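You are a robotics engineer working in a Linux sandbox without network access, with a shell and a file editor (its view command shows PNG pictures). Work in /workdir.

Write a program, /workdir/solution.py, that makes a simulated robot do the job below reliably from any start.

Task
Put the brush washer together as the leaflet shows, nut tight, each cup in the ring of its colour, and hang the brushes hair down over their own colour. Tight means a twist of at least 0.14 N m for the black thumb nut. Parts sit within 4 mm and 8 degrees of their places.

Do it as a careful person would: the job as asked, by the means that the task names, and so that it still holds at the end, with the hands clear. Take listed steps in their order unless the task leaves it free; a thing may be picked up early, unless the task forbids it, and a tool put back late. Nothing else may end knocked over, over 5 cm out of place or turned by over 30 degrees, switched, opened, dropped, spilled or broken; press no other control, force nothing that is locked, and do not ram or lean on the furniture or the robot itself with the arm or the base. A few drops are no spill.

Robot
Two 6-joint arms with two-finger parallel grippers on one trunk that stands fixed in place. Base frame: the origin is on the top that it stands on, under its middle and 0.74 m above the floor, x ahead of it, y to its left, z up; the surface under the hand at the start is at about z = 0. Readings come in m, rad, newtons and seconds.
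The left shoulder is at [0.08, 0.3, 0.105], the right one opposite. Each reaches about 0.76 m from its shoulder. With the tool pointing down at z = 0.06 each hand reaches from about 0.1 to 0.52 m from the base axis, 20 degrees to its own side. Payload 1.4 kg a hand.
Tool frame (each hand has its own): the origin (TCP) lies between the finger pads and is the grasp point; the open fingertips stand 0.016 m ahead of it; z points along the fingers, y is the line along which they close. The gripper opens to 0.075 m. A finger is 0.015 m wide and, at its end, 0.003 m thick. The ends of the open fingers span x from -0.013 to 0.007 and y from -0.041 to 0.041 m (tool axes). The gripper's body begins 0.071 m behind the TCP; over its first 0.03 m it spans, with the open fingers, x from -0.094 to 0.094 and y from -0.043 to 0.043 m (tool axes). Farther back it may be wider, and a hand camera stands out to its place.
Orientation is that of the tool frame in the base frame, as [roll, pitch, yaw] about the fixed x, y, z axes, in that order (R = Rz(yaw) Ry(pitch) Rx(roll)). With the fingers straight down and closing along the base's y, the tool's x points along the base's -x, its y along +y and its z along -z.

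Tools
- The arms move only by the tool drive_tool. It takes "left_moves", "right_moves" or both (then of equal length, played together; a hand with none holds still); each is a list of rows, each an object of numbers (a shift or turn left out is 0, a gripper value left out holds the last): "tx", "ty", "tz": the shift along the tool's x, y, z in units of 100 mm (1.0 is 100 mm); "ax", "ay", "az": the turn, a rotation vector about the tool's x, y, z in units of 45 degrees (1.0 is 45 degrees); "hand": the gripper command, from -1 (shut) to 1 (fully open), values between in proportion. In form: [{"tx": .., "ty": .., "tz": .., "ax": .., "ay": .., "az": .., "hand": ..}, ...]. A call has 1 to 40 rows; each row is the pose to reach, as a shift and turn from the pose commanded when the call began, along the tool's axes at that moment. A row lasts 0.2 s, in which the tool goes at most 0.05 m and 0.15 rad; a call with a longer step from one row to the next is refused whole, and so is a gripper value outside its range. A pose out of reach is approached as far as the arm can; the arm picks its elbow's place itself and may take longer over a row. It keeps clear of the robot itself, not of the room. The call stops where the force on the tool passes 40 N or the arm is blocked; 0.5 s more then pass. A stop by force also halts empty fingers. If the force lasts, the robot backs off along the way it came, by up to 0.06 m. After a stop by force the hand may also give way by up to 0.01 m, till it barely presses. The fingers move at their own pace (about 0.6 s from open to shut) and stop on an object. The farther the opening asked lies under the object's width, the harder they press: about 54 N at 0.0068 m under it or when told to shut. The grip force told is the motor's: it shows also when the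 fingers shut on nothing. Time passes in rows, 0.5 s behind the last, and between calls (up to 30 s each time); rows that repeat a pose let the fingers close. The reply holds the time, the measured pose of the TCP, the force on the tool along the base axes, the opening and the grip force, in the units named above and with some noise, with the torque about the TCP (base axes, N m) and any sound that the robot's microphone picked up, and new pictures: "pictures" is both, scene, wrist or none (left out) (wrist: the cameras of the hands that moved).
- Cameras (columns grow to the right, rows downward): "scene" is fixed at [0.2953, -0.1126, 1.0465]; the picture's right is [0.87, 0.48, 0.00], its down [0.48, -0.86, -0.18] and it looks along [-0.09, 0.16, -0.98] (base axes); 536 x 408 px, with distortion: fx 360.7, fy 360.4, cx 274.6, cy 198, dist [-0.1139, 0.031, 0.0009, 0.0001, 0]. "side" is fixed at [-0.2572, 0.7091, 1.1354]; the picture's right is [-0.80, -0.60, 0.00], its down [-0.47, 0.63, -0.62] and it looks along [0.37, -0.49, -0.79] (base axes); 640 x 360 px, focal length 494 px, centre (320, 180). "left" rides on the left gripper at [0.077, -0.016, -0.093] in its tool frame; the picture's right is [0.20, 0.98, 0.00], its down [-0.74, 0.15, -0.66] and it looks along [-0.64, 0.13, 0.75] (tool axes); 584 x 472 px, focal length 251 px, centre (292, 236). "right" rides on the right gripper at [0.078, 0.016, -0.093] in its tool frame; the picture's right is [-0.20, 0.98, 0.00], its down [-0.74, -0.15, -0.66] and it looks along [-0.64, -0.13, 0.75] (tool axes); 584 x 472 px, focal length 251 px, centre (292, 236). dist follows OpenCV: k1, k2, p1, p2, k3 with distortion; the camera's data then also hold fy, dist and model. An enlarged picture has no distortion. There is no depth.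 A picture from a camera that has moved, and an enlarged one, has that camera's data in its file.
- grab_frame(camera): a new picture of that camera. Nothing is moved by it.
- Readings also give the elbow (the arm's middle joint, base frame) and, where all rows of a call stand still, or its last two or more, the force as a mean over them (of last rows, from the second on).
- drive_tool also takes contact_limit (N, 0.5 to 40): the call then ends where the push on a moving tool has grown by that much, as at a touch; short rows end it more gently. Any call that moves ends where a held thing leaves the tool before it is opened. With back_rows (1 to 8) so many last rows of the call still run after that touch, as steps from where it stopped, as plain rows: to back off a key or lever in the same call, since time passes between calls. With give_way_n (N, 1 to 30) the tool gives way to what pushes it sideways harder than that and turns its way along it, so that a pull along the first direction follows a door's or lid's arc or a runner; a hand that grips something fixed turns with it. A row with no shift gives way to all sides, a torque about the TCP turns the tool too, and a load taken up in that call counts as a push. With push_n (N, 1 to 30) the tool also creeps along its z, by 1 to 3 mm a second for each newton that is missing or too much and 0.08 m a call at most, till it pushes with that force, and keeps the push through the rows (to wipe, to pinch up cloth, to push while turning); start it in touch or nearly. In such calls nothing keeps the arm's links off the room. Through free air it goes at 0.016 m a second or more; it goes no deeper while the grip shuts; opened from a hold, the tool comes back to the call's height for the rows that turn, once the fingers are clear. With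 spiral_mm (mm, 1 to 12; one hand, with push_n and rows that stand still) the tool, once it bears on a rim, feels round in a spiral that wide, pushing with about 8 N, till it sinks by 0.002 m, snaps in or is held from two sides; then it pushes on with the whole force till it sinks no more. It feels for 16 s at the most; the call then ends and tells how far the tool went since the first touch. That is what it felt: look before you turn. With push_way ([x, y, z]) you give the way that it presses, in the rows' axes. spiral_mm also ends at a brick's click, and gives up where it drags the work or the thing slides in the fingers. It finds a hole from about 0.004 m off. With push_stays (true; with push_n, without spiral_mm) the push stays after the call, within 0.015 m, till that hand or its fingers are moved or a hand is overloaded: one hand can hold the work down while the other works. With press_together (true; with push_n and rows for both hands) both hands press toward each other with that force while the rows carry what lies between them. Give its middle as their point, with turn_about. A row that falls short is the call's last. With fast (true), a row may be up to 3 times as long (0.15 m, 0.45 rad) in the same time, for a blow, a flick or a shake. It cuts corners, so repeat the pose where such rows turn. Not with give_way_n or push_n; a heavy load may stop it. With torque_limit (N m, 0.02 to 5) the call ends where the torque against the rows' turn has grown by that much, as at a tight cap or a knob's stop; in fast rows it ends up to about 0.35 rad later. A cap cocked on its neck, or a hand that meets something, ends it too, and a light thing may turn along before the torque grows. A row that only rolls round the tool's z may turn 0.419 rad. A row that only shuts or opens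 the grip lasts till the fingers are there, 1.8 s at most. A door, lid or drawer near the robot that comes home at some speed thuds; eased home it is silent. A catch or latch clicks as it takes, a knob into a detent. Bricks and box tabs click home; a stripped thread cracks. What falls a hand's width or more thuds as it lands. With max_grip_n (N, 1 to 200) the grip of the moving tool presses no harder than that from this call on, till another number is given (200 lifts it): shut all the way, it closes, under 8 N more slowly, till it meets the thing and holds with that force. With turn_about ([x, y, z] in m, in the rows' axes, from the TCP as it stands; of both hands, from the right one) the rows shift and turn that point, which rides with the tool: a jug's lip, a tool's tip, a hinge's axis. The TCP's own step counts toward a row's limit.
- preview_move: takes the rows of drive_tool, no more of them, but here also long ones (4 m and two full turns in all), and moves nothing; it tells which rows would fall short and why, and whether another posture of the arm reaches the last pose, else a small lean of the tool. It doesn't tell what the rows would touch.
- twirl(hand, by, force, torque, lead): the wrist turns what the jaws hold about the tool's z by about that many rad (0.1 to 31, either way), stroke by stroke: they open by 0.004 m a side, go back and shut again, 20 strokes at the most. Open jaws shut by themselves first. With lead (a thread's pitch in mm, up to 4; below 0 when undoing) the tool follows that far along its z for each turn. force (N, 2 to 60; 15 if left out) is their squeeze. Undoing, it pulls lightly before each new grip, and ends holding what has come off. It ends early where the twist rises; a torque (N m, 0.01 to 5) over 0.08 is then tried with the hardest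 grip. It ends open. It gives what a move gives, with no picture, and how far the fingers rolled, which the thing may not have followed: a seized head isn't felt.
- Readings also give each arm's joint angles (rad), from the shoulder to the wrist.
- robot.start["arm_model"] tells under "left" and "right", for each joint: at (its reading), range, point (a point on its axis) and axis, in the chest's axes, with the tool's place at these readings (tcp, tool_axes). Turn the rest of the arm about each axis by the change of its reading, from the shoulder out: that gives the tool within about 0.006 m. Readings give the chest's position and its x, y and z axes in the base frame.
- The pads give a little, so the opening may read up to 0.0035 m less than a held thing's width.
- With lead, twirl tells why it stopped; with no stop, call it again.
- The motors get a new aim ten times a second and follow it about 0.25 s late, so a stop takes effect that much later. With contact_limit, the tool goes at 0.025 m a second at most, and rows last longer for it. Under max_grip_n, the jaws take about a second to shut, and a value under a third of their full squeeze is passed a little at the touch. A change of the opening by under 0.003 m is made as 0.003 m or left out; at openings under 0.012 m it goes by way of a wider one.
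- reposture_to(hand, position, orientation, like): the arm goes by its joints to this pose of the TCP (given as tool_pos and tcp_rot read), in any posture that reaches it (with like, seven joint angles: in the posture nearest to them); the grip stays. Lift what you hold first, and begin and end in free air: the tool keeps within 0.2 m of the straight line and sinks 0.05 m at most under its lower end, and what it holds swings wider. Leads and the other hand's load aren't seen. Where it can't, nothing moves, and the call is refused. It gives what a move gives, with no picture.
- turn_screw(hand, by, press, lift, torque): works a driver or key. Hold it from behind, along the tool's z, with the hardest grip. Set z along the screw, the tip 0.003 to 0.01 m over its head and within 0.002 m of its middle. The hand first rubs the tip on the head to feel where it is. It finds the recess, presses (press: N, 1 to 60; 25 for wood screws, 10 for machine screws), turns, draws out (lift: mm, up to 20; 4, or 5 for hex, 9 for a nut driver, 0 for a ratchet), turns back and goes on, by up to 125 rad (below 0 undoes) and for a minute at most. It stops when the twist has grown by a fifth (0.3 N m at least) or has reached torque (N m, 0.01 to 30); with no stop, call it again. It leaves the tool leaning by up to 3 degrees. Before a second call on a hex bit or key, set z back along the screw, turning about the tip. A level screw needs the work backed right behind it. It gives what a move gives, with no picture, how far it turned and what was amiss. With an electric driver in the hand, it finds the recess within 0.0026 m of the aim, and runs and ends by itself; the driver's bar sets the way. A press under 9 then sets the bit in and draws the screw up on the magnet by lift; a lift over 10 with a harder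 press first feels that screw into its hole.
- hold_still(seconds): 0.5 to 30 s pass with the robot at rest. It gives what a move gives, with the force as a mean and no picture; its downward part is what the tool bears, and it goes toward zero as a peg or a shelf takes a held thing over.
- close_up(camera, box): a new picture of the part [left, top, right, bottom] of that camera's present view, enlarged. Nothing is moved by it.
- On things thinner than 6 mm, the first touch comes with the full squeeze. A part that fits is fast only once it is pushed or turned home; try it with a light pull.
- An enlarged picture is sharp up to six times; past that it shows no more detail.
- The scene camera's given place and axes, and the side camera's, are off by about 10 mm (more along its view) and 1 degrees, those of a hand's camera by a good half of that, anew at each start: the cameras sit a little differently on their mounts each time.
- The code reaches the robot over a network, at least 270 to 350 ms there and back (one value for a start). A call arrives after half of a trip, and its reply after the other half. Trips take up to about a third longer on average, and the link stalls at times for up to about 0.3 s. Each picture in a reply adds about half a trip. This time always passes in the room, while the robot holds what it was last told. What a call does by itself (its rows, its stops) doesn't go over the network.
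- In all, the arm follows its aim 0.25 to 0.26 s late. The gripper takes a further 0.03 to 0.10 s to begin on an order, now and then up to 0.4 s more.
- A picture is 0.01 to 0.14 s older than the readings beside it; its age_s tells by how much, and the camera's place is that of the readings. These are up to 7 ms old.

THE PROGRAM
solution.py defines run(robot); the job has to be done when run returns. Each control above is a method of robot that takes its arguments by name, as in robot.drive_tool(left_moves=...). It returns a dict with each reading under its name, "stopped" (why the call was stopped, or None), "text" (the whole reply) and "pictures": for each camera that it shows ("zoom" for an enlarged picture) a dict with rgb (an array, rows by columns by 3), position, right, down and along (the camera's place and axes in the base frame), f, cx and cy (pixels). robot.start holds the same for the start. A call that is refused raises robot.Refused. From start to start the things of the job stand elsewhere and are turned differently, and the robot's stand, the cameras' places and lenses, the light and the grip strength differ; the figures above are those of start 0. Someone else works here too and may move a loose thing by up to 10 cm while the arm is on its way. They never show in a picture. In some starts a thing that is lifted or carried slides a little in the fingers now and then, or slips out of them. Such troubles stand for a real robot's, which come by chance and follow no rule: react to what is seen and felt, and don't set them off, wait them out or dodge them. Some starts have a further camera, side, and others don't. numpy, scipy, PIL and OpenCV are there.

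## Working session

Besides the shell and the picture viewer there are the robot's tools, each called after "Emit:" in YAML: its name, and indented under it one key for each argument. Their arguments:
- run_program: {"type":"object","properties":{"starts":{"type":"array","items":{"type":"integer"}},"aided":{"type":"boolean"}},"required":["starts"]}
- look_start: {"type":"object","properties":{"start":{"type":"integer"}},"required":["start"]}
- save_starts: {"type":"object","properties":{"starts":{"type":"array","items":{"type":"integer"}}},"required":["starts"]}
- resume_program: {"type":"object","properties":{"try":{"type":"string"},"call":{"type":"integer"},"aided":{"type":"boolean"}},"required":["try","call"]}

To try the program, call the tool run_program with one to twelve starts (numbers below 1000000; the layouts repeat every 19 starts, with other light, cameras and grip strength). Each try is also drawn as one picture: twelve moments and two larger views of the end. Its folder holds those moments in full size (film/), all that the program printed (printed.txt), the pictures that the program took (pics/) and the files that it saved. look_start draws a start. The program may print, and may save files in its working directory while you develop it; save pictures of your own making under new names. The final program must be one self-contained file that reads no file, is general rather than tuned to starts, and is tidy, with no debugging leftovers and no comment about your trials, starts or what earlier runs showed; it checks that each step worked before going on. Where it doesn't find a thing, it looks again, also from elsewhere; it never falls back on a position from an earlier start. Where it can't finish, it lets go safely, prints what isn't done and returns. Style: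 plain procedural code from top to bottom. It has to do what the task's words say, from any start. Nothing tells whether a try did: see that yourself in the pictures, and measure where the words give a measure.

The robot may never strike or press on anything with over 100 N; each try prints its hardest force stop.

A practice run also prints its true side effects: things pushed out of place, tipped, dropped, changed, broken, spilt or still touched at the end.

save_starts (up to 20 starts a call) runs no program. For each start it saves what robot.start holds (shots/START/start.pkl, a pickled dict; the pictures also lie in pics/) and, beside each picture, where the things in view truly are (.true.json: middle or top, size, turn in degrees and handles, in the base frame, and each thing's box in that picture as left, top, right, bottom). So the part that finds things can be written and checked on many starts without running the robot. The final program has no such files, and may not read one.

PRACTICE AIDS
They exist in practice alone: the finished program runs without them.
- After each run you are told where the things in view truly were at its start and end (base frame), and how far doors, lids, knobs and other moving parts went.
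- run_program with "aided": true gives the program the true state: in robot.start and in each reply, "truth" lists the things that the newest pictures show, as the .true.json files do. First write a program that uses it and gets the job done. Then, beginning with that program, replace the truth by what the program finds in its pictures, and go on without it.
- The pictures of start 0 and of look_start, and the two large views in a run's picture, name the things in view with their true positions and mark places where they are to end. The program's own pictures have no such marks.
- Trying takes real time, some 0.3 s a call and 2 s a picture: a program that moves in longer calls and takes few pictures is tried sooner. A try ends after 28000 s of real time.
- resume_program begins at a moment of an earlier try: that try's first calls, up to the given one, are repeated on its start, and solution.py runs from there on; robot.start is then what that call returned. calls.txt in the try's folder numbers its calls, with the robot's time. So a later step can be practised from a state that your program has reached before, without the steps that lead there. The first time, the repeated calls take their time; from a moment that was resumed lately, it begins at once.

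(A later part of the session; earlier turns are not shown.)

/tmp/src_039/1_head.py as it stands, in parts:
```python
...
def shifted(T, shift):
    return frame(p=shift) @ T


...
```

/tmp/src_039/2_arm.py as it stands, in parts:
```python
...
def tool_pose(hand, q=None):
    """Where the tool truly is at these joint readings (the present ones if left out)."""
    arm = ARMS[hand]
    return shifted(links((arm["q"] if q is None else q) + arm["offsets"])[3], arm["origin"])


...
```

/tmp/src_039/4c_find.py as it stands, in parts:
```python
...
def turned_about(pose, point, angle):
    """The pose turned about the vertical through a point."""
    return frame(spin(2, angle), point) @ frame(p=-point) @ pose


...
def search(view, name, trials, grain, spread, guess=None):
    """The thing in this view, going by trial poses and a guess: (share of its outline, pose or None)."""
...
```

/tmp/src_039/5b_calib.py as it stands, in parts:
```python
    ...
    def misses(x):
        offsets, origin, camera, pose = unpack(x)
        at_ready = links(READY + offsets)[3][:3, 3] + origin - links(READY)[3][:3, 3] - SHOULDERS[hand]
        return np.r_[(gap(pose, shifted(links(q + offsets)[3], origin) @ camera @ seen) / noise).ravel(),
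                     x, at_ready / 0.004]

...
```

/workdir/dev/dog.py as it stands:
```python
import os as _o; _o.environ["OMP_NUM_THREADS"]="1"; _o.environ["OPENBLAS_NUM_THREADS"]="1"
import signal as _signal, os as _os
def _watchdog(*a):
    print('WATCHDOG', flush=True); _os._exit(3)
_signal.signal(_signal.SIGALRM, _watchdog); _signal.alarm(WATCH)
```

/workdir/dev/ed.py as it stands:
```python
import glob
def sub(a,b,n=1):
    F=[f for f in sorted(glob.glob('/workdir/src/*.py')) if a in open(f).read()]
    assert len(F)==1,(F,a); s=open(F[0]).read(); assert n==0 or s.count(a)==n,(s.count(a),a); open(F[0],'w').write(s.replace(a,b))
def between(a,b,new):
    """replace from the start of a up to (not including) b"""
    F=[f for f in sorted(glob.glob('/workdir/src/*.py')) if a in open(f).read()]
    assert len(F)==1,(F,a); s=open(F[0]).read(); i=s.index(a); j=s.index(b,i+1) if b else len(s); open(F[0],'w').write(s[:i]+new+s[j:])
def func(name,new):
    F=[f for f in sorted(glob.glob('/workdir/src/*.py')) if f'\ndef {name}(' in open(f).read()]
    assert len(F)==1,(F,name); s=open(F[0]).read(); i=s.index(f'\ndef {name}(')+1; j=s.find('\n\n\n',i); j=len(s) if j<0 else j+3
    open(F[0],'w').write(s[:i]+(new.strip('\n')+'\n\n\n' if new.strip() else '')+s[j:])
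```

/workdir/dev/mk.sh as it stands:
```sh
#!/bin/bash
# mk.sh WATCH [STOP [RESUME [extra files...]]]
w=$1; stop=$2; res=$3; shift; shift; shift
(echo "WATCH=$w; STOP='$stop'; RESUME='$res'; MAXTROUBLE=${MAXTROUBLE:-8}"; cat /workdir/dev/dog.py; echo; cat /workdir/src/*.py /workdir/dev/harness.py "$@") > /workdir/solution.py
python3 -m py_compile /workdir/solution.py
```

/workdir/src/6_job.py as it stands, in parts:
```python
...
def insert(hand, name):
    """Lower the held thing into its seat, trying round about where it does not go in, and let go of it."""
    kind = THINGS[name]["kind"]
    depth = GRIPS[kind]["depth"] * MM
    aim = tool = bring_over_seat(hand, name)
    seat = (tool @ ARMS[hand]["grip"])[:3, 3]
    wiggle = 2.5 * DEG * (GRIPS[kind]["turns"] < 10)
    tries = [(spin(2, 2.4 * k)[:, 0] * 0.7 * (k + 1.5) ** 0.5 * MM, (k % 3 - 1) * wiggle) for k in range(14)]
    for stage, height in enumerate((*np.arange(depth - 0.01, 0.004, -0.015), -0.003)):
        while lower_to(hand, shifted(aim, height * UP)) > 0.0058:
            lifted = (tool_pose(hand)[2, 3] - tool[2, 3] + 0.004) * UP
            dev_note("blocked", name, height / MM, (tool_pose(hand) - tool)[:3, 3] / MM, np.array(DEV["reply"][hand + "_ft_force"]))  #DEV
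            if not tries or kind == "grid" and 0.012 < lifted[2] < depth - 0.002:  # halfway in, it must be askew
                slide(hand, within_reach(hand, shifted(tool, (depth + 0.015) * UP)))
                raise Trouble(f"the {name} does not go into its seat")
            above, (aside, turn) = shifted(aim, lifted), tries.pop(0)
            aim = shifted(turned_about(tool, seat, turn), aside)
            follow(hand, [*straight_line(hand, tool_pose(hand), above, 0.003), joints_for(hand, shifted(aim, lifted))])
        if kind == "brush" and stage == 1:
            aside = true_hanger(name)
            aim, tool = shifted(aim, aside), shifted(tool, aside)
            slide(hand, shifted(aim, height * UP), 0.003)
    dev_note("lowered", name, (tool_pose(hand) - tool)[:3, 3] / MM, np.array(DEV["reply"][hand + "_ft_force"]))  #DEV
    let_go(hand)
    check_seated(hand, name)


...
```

```bash
cd /workdir; grep -n -B28 -A6 "does not go into" runs/039_start149/log.txt | cut -c1-200; echo ======; grep -n -B26 -A10 "does not go into" runs/039_start152/log.txt | cut -c1-200
```

```text
32-[81 191s cpu30] seen base 0.95 moved [-1.5 -1.6 -1.9] [ 0.2 -0.   0.2] err[-5.  -3.3 -2. ] tilt0
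33-[81 191s cpu30] watcher 133 0.83
34-[84 200s cpu31] watched 0.91 [ 0.9  1.1 -0.5 -0.1  0.2 -0.4]
35-[85 200s cpu31] held blue cup 3 0.84 [-0.7 -0.3  0.5 -0.5  1.2  0. ] rel[-0.2 -0.9 -0.3] tilt1 mytilt 0.83
36-[85 200s cpu31] over blue cup [ -4.8   0.9 -18.2  -0.8   0.1   0.1]
37-[91 207s cpu31] seen base 0.93 moved [-2.2  1.4  1. ] [ 0.1 -0.1  0.3] err[-7.2 -1.9 -1. ] tilt0
38-[92 207s cpu31] watched 0.86 [ 3.   0.1 -1.4 -0.2  0.3 -0.7]
39-[93 207s cpu31] held blue cup 3 0.86 [ 0.2  0.1 -0.2 -0.2 -0.   0. ] rel[-0.  -1.2  0.3] tilt2 mytilt 0.12
40-[93 207s cpu31] over blue cup [-2.3  2.2  1.3  0.  -0.1 -0. ]
41-[101 217s cpu31] seen base 0.97 moved [ 0.1 -0.5 -0.5] [-0.   0.1 -0.1] err[-7.1 -2.4 -1.5] tilt0
42-[102 217s cpu31] watched 0.87 [ 2.9  0.7 -0.8 -0.2  0.3 -0.6]
43-[103 217s cpu32] held blue cup 3 0.85 [-0.1 -0.   0.  -0.   0.2  0. ] rel[-0.2 -1.  -0.3] tilt2 mytilt 0.43
44-[103 217s cpu32] over blue cup [-0.6 -1.4 -2.1 -0.3  0.2 -0.1]
45-[104 221s cpu32] blocked blue cup -3.00 [1.5 1.8 6.7] [-0.2  0.   2.4]
46-[106 224s cpu32] blocked blue cup -3.00 [3.1 2.1 6.7] [0.  0.5 2.1]
47-[108 227s cpu32] blocked blue cup -3.00 [1.5 2.8 6.4] [ 0.5 -2.2  1.5]
48-[110 230s cpu32] blocked blue cup -3.00 [1.7 0.4 6.7] [ 1.  -0.7  2.4]
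49-[112 233s cpu32] blocked blue cup -3.00 [2.7 2.5 6.7] [ 1.  -0.4  1.3]
50-[114 236s cpu32] blocked blue cup -3.00 [0.5 2.  7. ] [2.5 1.  1.9]
51-[116 239s cpu32] blocked blue cup -3.00 [ 3.1 -0.6  6.9] [0.5 0.5 1.2]
52-[118 242s cpu32] blocked blue cup -3.00 [0.4 4.5 6.6] [-0.1  0.1  1.9]
53-[120 245s cpu32] blocked blue cup -3.00 [ 0.4 -1.1  8.4] [0.2 0.  3.1]
54-[122 248s cpu32] blocked blue cup -3.00 [2.4 1.9 6.4] [-0.7 -1.2  1.2]
55-[124 251s cpu32] blocked blue cup -3.00 [0.4 2.3 6.6] [ 0.9 -0.5  1.9]
56-[126 254s cpu32] blocked blue cup -3.00 [ 3.4 -1.6  6.5] [0.9 0.2 1.1]
57-[128 257s cpu32] blocked blue cup -3.00 [2.1 3.1 6.8] [ 1.5 -0.7  2.7]
58-[130 261s cpu32] blocked blue cup -3.00 [-2.2  1.2  8.2] [ 1.2 -0.4  1.2]
59-[132 264s cpu32] blocked blue cup -3.00 [4.2 0.7 6.4] [ 0.4 -1.   1.6]
60:[133 266s cpu32] TROUBLE blue cup the blue cup does not go into its seat
61-[133 266s cpu32] MARK fit in the blue cup
62-[135 273s cpu32] MARK holding blue cup
63-[135 273s cpu32] relay blue cup 0.86 [180.1 -49.6   0.5] [-0. -0.  1.]
64-[135 273s cpu33] clear right 1.00 40.00 [  3.7  29.2  30.   30.  111.7 330.6  29.8  69.2  30.   30.  104.6 328.4]
65-[137 276s cpu33] route right 59 2
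66-[141 294s cpu33] laid blue cup [ 1.2 -0.2  1.2  0.2  0.6  0.3]
======
205-[335 660s cpu66] over nut [ -2.7  -0.9 -13.8   0.4  -0.2  -0.2]
206-[337 664s cpu66] seen base 0.83 moved [-0.6 -0.7  0.2] [-0.   0.  -0.1] err[-1.6 -3.3 -1.5] tilt0
207-[338 664s cpu66] watched 0.77 [ 2.8  5.1 -0.1 -0.1 -0.  -0.4]
208-[339 664s cpu66] held nut 3 0.81 [ 0.5  0.3 -0.3 -0.  -0.3 -0. ] rel[0.9 1.  0.4] tilt1 mytilt 0.24
209-[339 664s cpu67] checked hanger 2 0.81 [-0.2 -0.1 -0.1 -0.1] rel[1.1 0.8 0.6] tilt0
210-[339 664s cpu67] over nut [ 0.2 -2.1  2.2  0.2 -0.2 -0.2]
211-[343 670s cpu67] seen base 0.83 moved [ 0.1 -0.1 -0.1] [-0.1  0.   0.1] err[-1.5 -3.4 -1.6] tilt0
212-[344 670s cpu67] watched 0.80 [ 3.   5.4 -0.3 -0.1 -0.1 -0.5]
213-[345 670s cpu67] held nut 3 0.77 [0.  0.  0.  0.  0.1 0. ] rel[1.2 1.1 0.7] tilt1 mytilt 0.12
214-[345 670s cpu68] checked hanger 2 0.83 [ 0. -0.  0.  0.] rel[1.2 0.9 0.6] tilt0
215-[345 670s cpu68] over nut [-0.4 -0.9 -0.1  0.1  0.   0.2]
216-[346 673s cpu68] blocked nut -3.00 [ 0.8 -1.7  5.4] [1.2 0.  6.4]
217-[348 676s cpu68] blocked nut -3.00 [ 2.  -1.2  5.5] [ 0.5 -0.8  5. ]
218-[350 679s cpu68] blocked nut -3.00 [-1.6 -1.   5.1] [-0.9  0.9  3.2]
219-[352 682s cpu68] blocked nut -3.00 [ 1.1 -2.7  5.6] [ 1.  -0.3  7.6]
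220-[354 686s cpu68] blocked nut -3.00 [3.2 0.7 5.6] [ 0.  -1.7  5.8]
221-[356 689s cpu68] blocked nut -3.00 [-0.4 -2.3  5.4] [ 1.2 -1.   5.3]
222-[358 692s cpu68] blocked nut -3.00 [ 3.8 -2.   5.5] [ 1.3 -1.1  5. ]
223-[360 695s cpu68] blocked nut -3.00 [-0.2  0.2  5.3] [ 0.7 -0.7  5.6]
224-[362 698s cpu68] blocked nut -3.00 [ 0.3 -4.1  5.6] [ 1.1 -0.2  4.1]
225-[364 701s cpu68] blocked nut -3.00 [ 3.5 -1.2  5.5] [ 1.1 -0.4  6.2]
226-[366 704s cpu68] blocked nut -3.00 [-0.5 -1.3  5.3] [0.9 0.1 6.8]
227-[368 707s cpu68] blocked nut -3.00 [ 2.1 -4.3  5.7] [ 0.5 -0.5  5.5]
228-[370 710s cpu68] blocked nut -3.00 [0.7 1.2 5.3] [1.2 0.  5.1]
229-[372 713s cpu68] blocked nut -3.00 [-0.6 -4.1  5.6] [ 1.5 -0.2  5. ]
230-[374 716s cpu68] blocked nut -3.00 [ 4.6 -2.2  5.6] [ 1.3 -1.2  6.3]
231:[375 718s cpu68] TROUBLE nut the nut does not go into its seat
232-[375 718s cpu68] MARK fit in the nut
233-[377 724s cpu68] MARK holding nut
234-[380 726s cpu68] seen base 0.82 moved [0.4 0.4 0.1] [-0.1 -0.   0. ] err[-1.1 -2.9 -1.5] tilt0
235-[380 726s cpu69] watcher 135 0.68
236-[381 728s cpu69] route right 1 2
237-[383 733s cpu69] watched 0.80 [ 2.1  4.6 -0.8 -0.1  0.  -0.4]
238-[384 733s cpu69] held nut 3 0.80 [-0.6 -0.3  0.4  0.   0.3 -0. ] rel[1.6 1.7 0.3] tilt0 mytilt 0.19
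239-[384 733s cpu69] checked hanger 2 0.88 [-0.2 -0.1 -0.1  0. ] rel[1.  1.  0.5] tilt0
240-[384 733s cpu69] over nut [  0.3  -0.7 -13.8   0.2  -0.    0. ]
241-[388 739s cpu69] seen base 0.82 moved [-0.9 -1.   0.2] [ 0.  -0.  -0.3] err[-2.  -3.9 -1.3] tilt0
```

```bash
cd /workdir; grep -n -B16 -A10 "does not go into" runs/039_start135/log.txt | cut -c1-200; grep -h "met something" runs/03[0-9]_*/printed.txt | sort | uniq -c; grep -l "met something" runs/03[0-9]_*/printed.txt
```

```text
155-[268 518s cpu57] over grid for the yellow cup [-0.9 -0.9 -2.4 -0.1  0.1  0. ]
156-[269 524s cpu57] blocked grid for the yellow cup 31.00 [-1.6  0.9 47.6] [-0.7 -1.  11.5]
157-[271 527s cpu57] blocked grid for the yellow cup 31.00 [ 0.4  1.  47.5] [ 0.4 -0.8 12.8]
158-[273 530s cpu57] blocked grid for the yellow cup 31.00 [-1.9  2.8 47.5] [-0.6 -0.8 12.5]
159-[275 534s cpu57] blocked grid for the yellow cup 31.00 [-2.  -0.6 47.7] [ 1.3  0.3 10. ]
160-[277 537s cpu57] blocked grid for the yellow cup 31.00 [ 0.   2.8 47.6] [ 0.5 -1.4 13.8]
161-[279 540s cpu57] blocked grid for the yellow cup 31.00 [-2.7  1.9 47.5] [ 0.2 -0.7 12.4]
162-[281 544s cpu57] blocked grid for the yellow cup 31.00 [ 0.3 -0.2 47.4] [ 1.3 -0.3 13.5]
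163-[283 547s cpu57] blocked grid for the yellow cup 31.00 [-0.8  2.7 47.9] [ 0.7 -0.5  9.2]
164-[285 551s cpu57] blocked grid for the yellow cup 31.00 [ 0.9 -1.  47.5] [ 0.8 -0.2 11.2]
165-[287 554s cpu57] blocked grid for the yellow cup 31.00 [ 2.9  0.7 47.5] [-0.2 -0.7 12.2]
166-[289 557s cpu57] blocked grid for the yellow cup 31.00 [-3.4  3.4 47.5] [-0.2  0.4  9.8]
167-[291 561s cpu57] blocked grid for the yellow cup 31.00 [ 1.3 -1.1 47.2] [-0.1  1.4 11.4]
168-[293 564s cpu57] blocked grid for the yellow cup 31.00 [ 0.4  3.6 47.8] [ 0.  -0.4  8.2]
169-[297 571s cpu57] blocked grid for the yellow cup -3.00 [-3.2 -1.5  7.1] [ 0.2 -1.6  9.6]
170-[299 574s cpu57] blocked grid for the yellow cup -3.00 [-2.4 -1.6  7.2] [-1.2 -1.9  8.5]
171:[300 576s cpu57] TROUBLE grid for the yellow cup the grid for the yellow cup does not go into its seat
172-[300 576s cpu57] MARK fit in the grid for the yellow cup
173-[302 584s cpu57] MARK holding grid for the yellow cup
174-[303 585s cpu57] route left 18 2
175-[305 588s cpu57] seen base 0.80 moved [-1.5  0.  -0.3] [ 0.   0.1 -0.3] err[ 0.4 -0.6 -0.8] tilt0
176-[305 588s cpu58] watcher 93 0.66
177-[306 590s cpu59] route right 80 4
178-[308 598s cpu59] watched 0.76 [ 2.5  0.1 -0.4  0.2 -0.2  0. ]
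179-[309 598s cpu60] held grid for the yellow cup 3 0.57 [ 7.   0.9 -5.1  0.1  0.6  0. ] rel[ 0.  -0.1  2.7] tilt3 mytilt 1.32
180-[309 598s cpu60] over grid for the yellow cup [-7.3 -1.  -9.2  0.1 -1.3 -0.2]
181-[311 602s cpu61] seen base 0.75 moved [ 0.1 -0.3  0.4] [-0.  0.  0.] err[ 0.5 -0.9 -0.4] tilt0
      2 Trying to fit in the first blue brush: the fingers met something on their way down to the first blue brush.
      4 Trying to fit in the first red brush: the fingers met something on their way down to the first red brush.
      4 Trying to fit in the first yellow brush: the fingers met something on their way down to the first yellow brush.
      5 Trying to fit in the nut: the fingers met something on their way down to the nut.
      1 Trying to fit in the second blue brush: the fingers met something on their way down to the second blue brush.
      1 Trying to fit in the second yellow brush: the fingers met something on their way down to the second yellow brush.
runs/031_start108/printed.txt
runs/032_start113/printed.txt
runs/033_start124/printed.txt
runs/033_start125/printed.txt
runs/033_start126/printed.txt
runs/033_start128/printed.txt
runs/033_start129/printed.txt
runs/033_start132/printed.txt
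runs/034_start134/printed.txt
runs/034_start135/printed.txt
```

```bash
cd /workdir; cat > /tmp/bl.py <<'E'
import glob,re,numpy as np
np.set_printoptions(precision=1,suppress=True,linewidth=200)
sp=[np.zeros(2)]+[np.array([np.cos(2.4*k),np.sin(2.4*k)])*0.7*(k+1.5)**.5 for k in range(14)]
from collections import Counter,defaultdict
cnt=defaultdict(Counter); rows=[]
for f in sorted(glob.glob('runs/03[239]_*/log.txt')):
    B=[]
    for l in open(f):
        m=re.search(r'\] blocked (.*?) (-?[\d.]+) \[(.*?)\] ',l)
        if m: B.append((float(m.group(2)),np.array(m.group(3).split(),float))); continue
        if '] over ' in l: B=[]
        m=re.search(r'\] lowered (.*?) \[(.*?)\] ',l)
        if m:
            kind=[k for k in('grid','cup','post','hanger','nut','brush') if k in m.group(1)][0]; cnt[kind][len(B)]+=1
            if len(B)>=2:
                err=np.array([b[1][:2]-sp[i] for i,b in enumerate(B)]); h=np.array(m.group(2).split(),float)
                rows.append((err.mean(0),h[:2])); print(f[5:17],kind,len(B),'bias',err.mean(0),'sd',err.std(0),'last aim',sp[len(B)],'hole',h)
            B=[]
for k,c in cnt.items(): print(k,sorted(c.items()))
b=np.array([r[0] for r in rows]); h=np.array([r[1] for r in rows]); print('slope',(b*h).sum()/(b*b).sum(),np.abs(b).mean(),np.abs(h).mean())
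E
python3 /tmp/bl.py
```

```text
032_start118 nut 3 bias [1.4 1.2] sd [1.1 0.1] last aim [ 0.1 -1.3] hole [-0.4 -1.2  0.5]
032_start119 hanger 2 bias [ 0.5 -0.7] sd [0.5 0.3] last aim [-0.8  0.7] hole [-0.1  1.3  0.5]
032_start120 nut 2 bias [ 0.7 -0.6] sd [0.6 0.8] last aim [-0.8  0.7] hole [-1.8 -0.7 -0.5]
033_start126 hanger 7 bias [-0.7  0. ] sd [0.7 0.7] last aim [-0.5  1.9] hole [-1.8  1.2  0.5]
033_start127 grid 6 bias [-1.1 -0.7] sd [0.7 0.6] last aim [ 1.5 -1. ] hole [ 0.1 -1.1  1.2]
033_start128 hanger 2 bias [ 0.5 -0.1] sd [0.9 0.1] last aim [-0.8  0.7] hole [-0.7  1.5 -0. ]
033_start132 nut 2 bias [ 0.9 -0.9] sd [0.2 0.4] last aim [-0.8  0.7] hole [-1.7 -0.1  0.1]
039_start134 post 5 bias [ 1.3 -1.1] sd [0.7 0.6] last aim [-1.6 -0.3] hole [ 1.  -0.7  2.7]
039_start151 hanger 2 bias [ 0.6 -0.6] sd [0.7 0.2] last aim [-0.8  0.7] hole [-0.1  0.4  0.3]
039_start152 nut 4 bias [ 1.4 -1.2] sd [0.8 0.6] last aim [0.9 1.2] hole [-1.1  1.3 -0.2]
cup [(0, 91), (1, 4)]
grid [(0, 92), (1, 1), (6, 1)]
post [(0, 29), (1, 2), (5, 1)]
hanger [(0, 27), (1, 1), (2, 3), (7, 1)]
nut [(0, 20), (1, 6), (2, 2), (3, 1), (4, 1)]
brush [(0, 179)]
slope -0.3156903389302499 0.8130361375048183 0.915
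```

```bash
cd /workdir; cat > /tmp/e.py <<'E'
import sys; sys.path.insert(0,'/workdir/dev')
from ed import *
sub('''    for stage, height in enumerate((*np.arange(depth - 0.01, 0.004, -0.015), -0.003)):
''','''    misses = []  # the soft arm lands a little beside its aim
    for stage, height in enumerate((*np.arange(depth - 0.01, 0.004, -0.015), -0.003)):
''')
sub('''            above, (aside, turn) = shifted(aim, lifted), tries.pop(0)
            aim = shifted(turned_about(tool, seat, turn), aside)
''','''            above, (aside, turn) = shifted(aim, lifted), tries.pop(0)
            misses.append((tool_pose(hand) - aim)[:3, 3].clip(-0.002, 0.002) * [1, 1, 0])
            aim = shifted(turned_about(tool, seat, turn), aside - np.mean(misses, 0))
''')
E
python3 /tmp/e.py; awk 'length>120 && !/#DEV$/' src/*.py; MAXTROUBLE=30 dev/mk.sh 5400 "" ""; cp -r src /tmp/src_041
```

```text
(no output)
```

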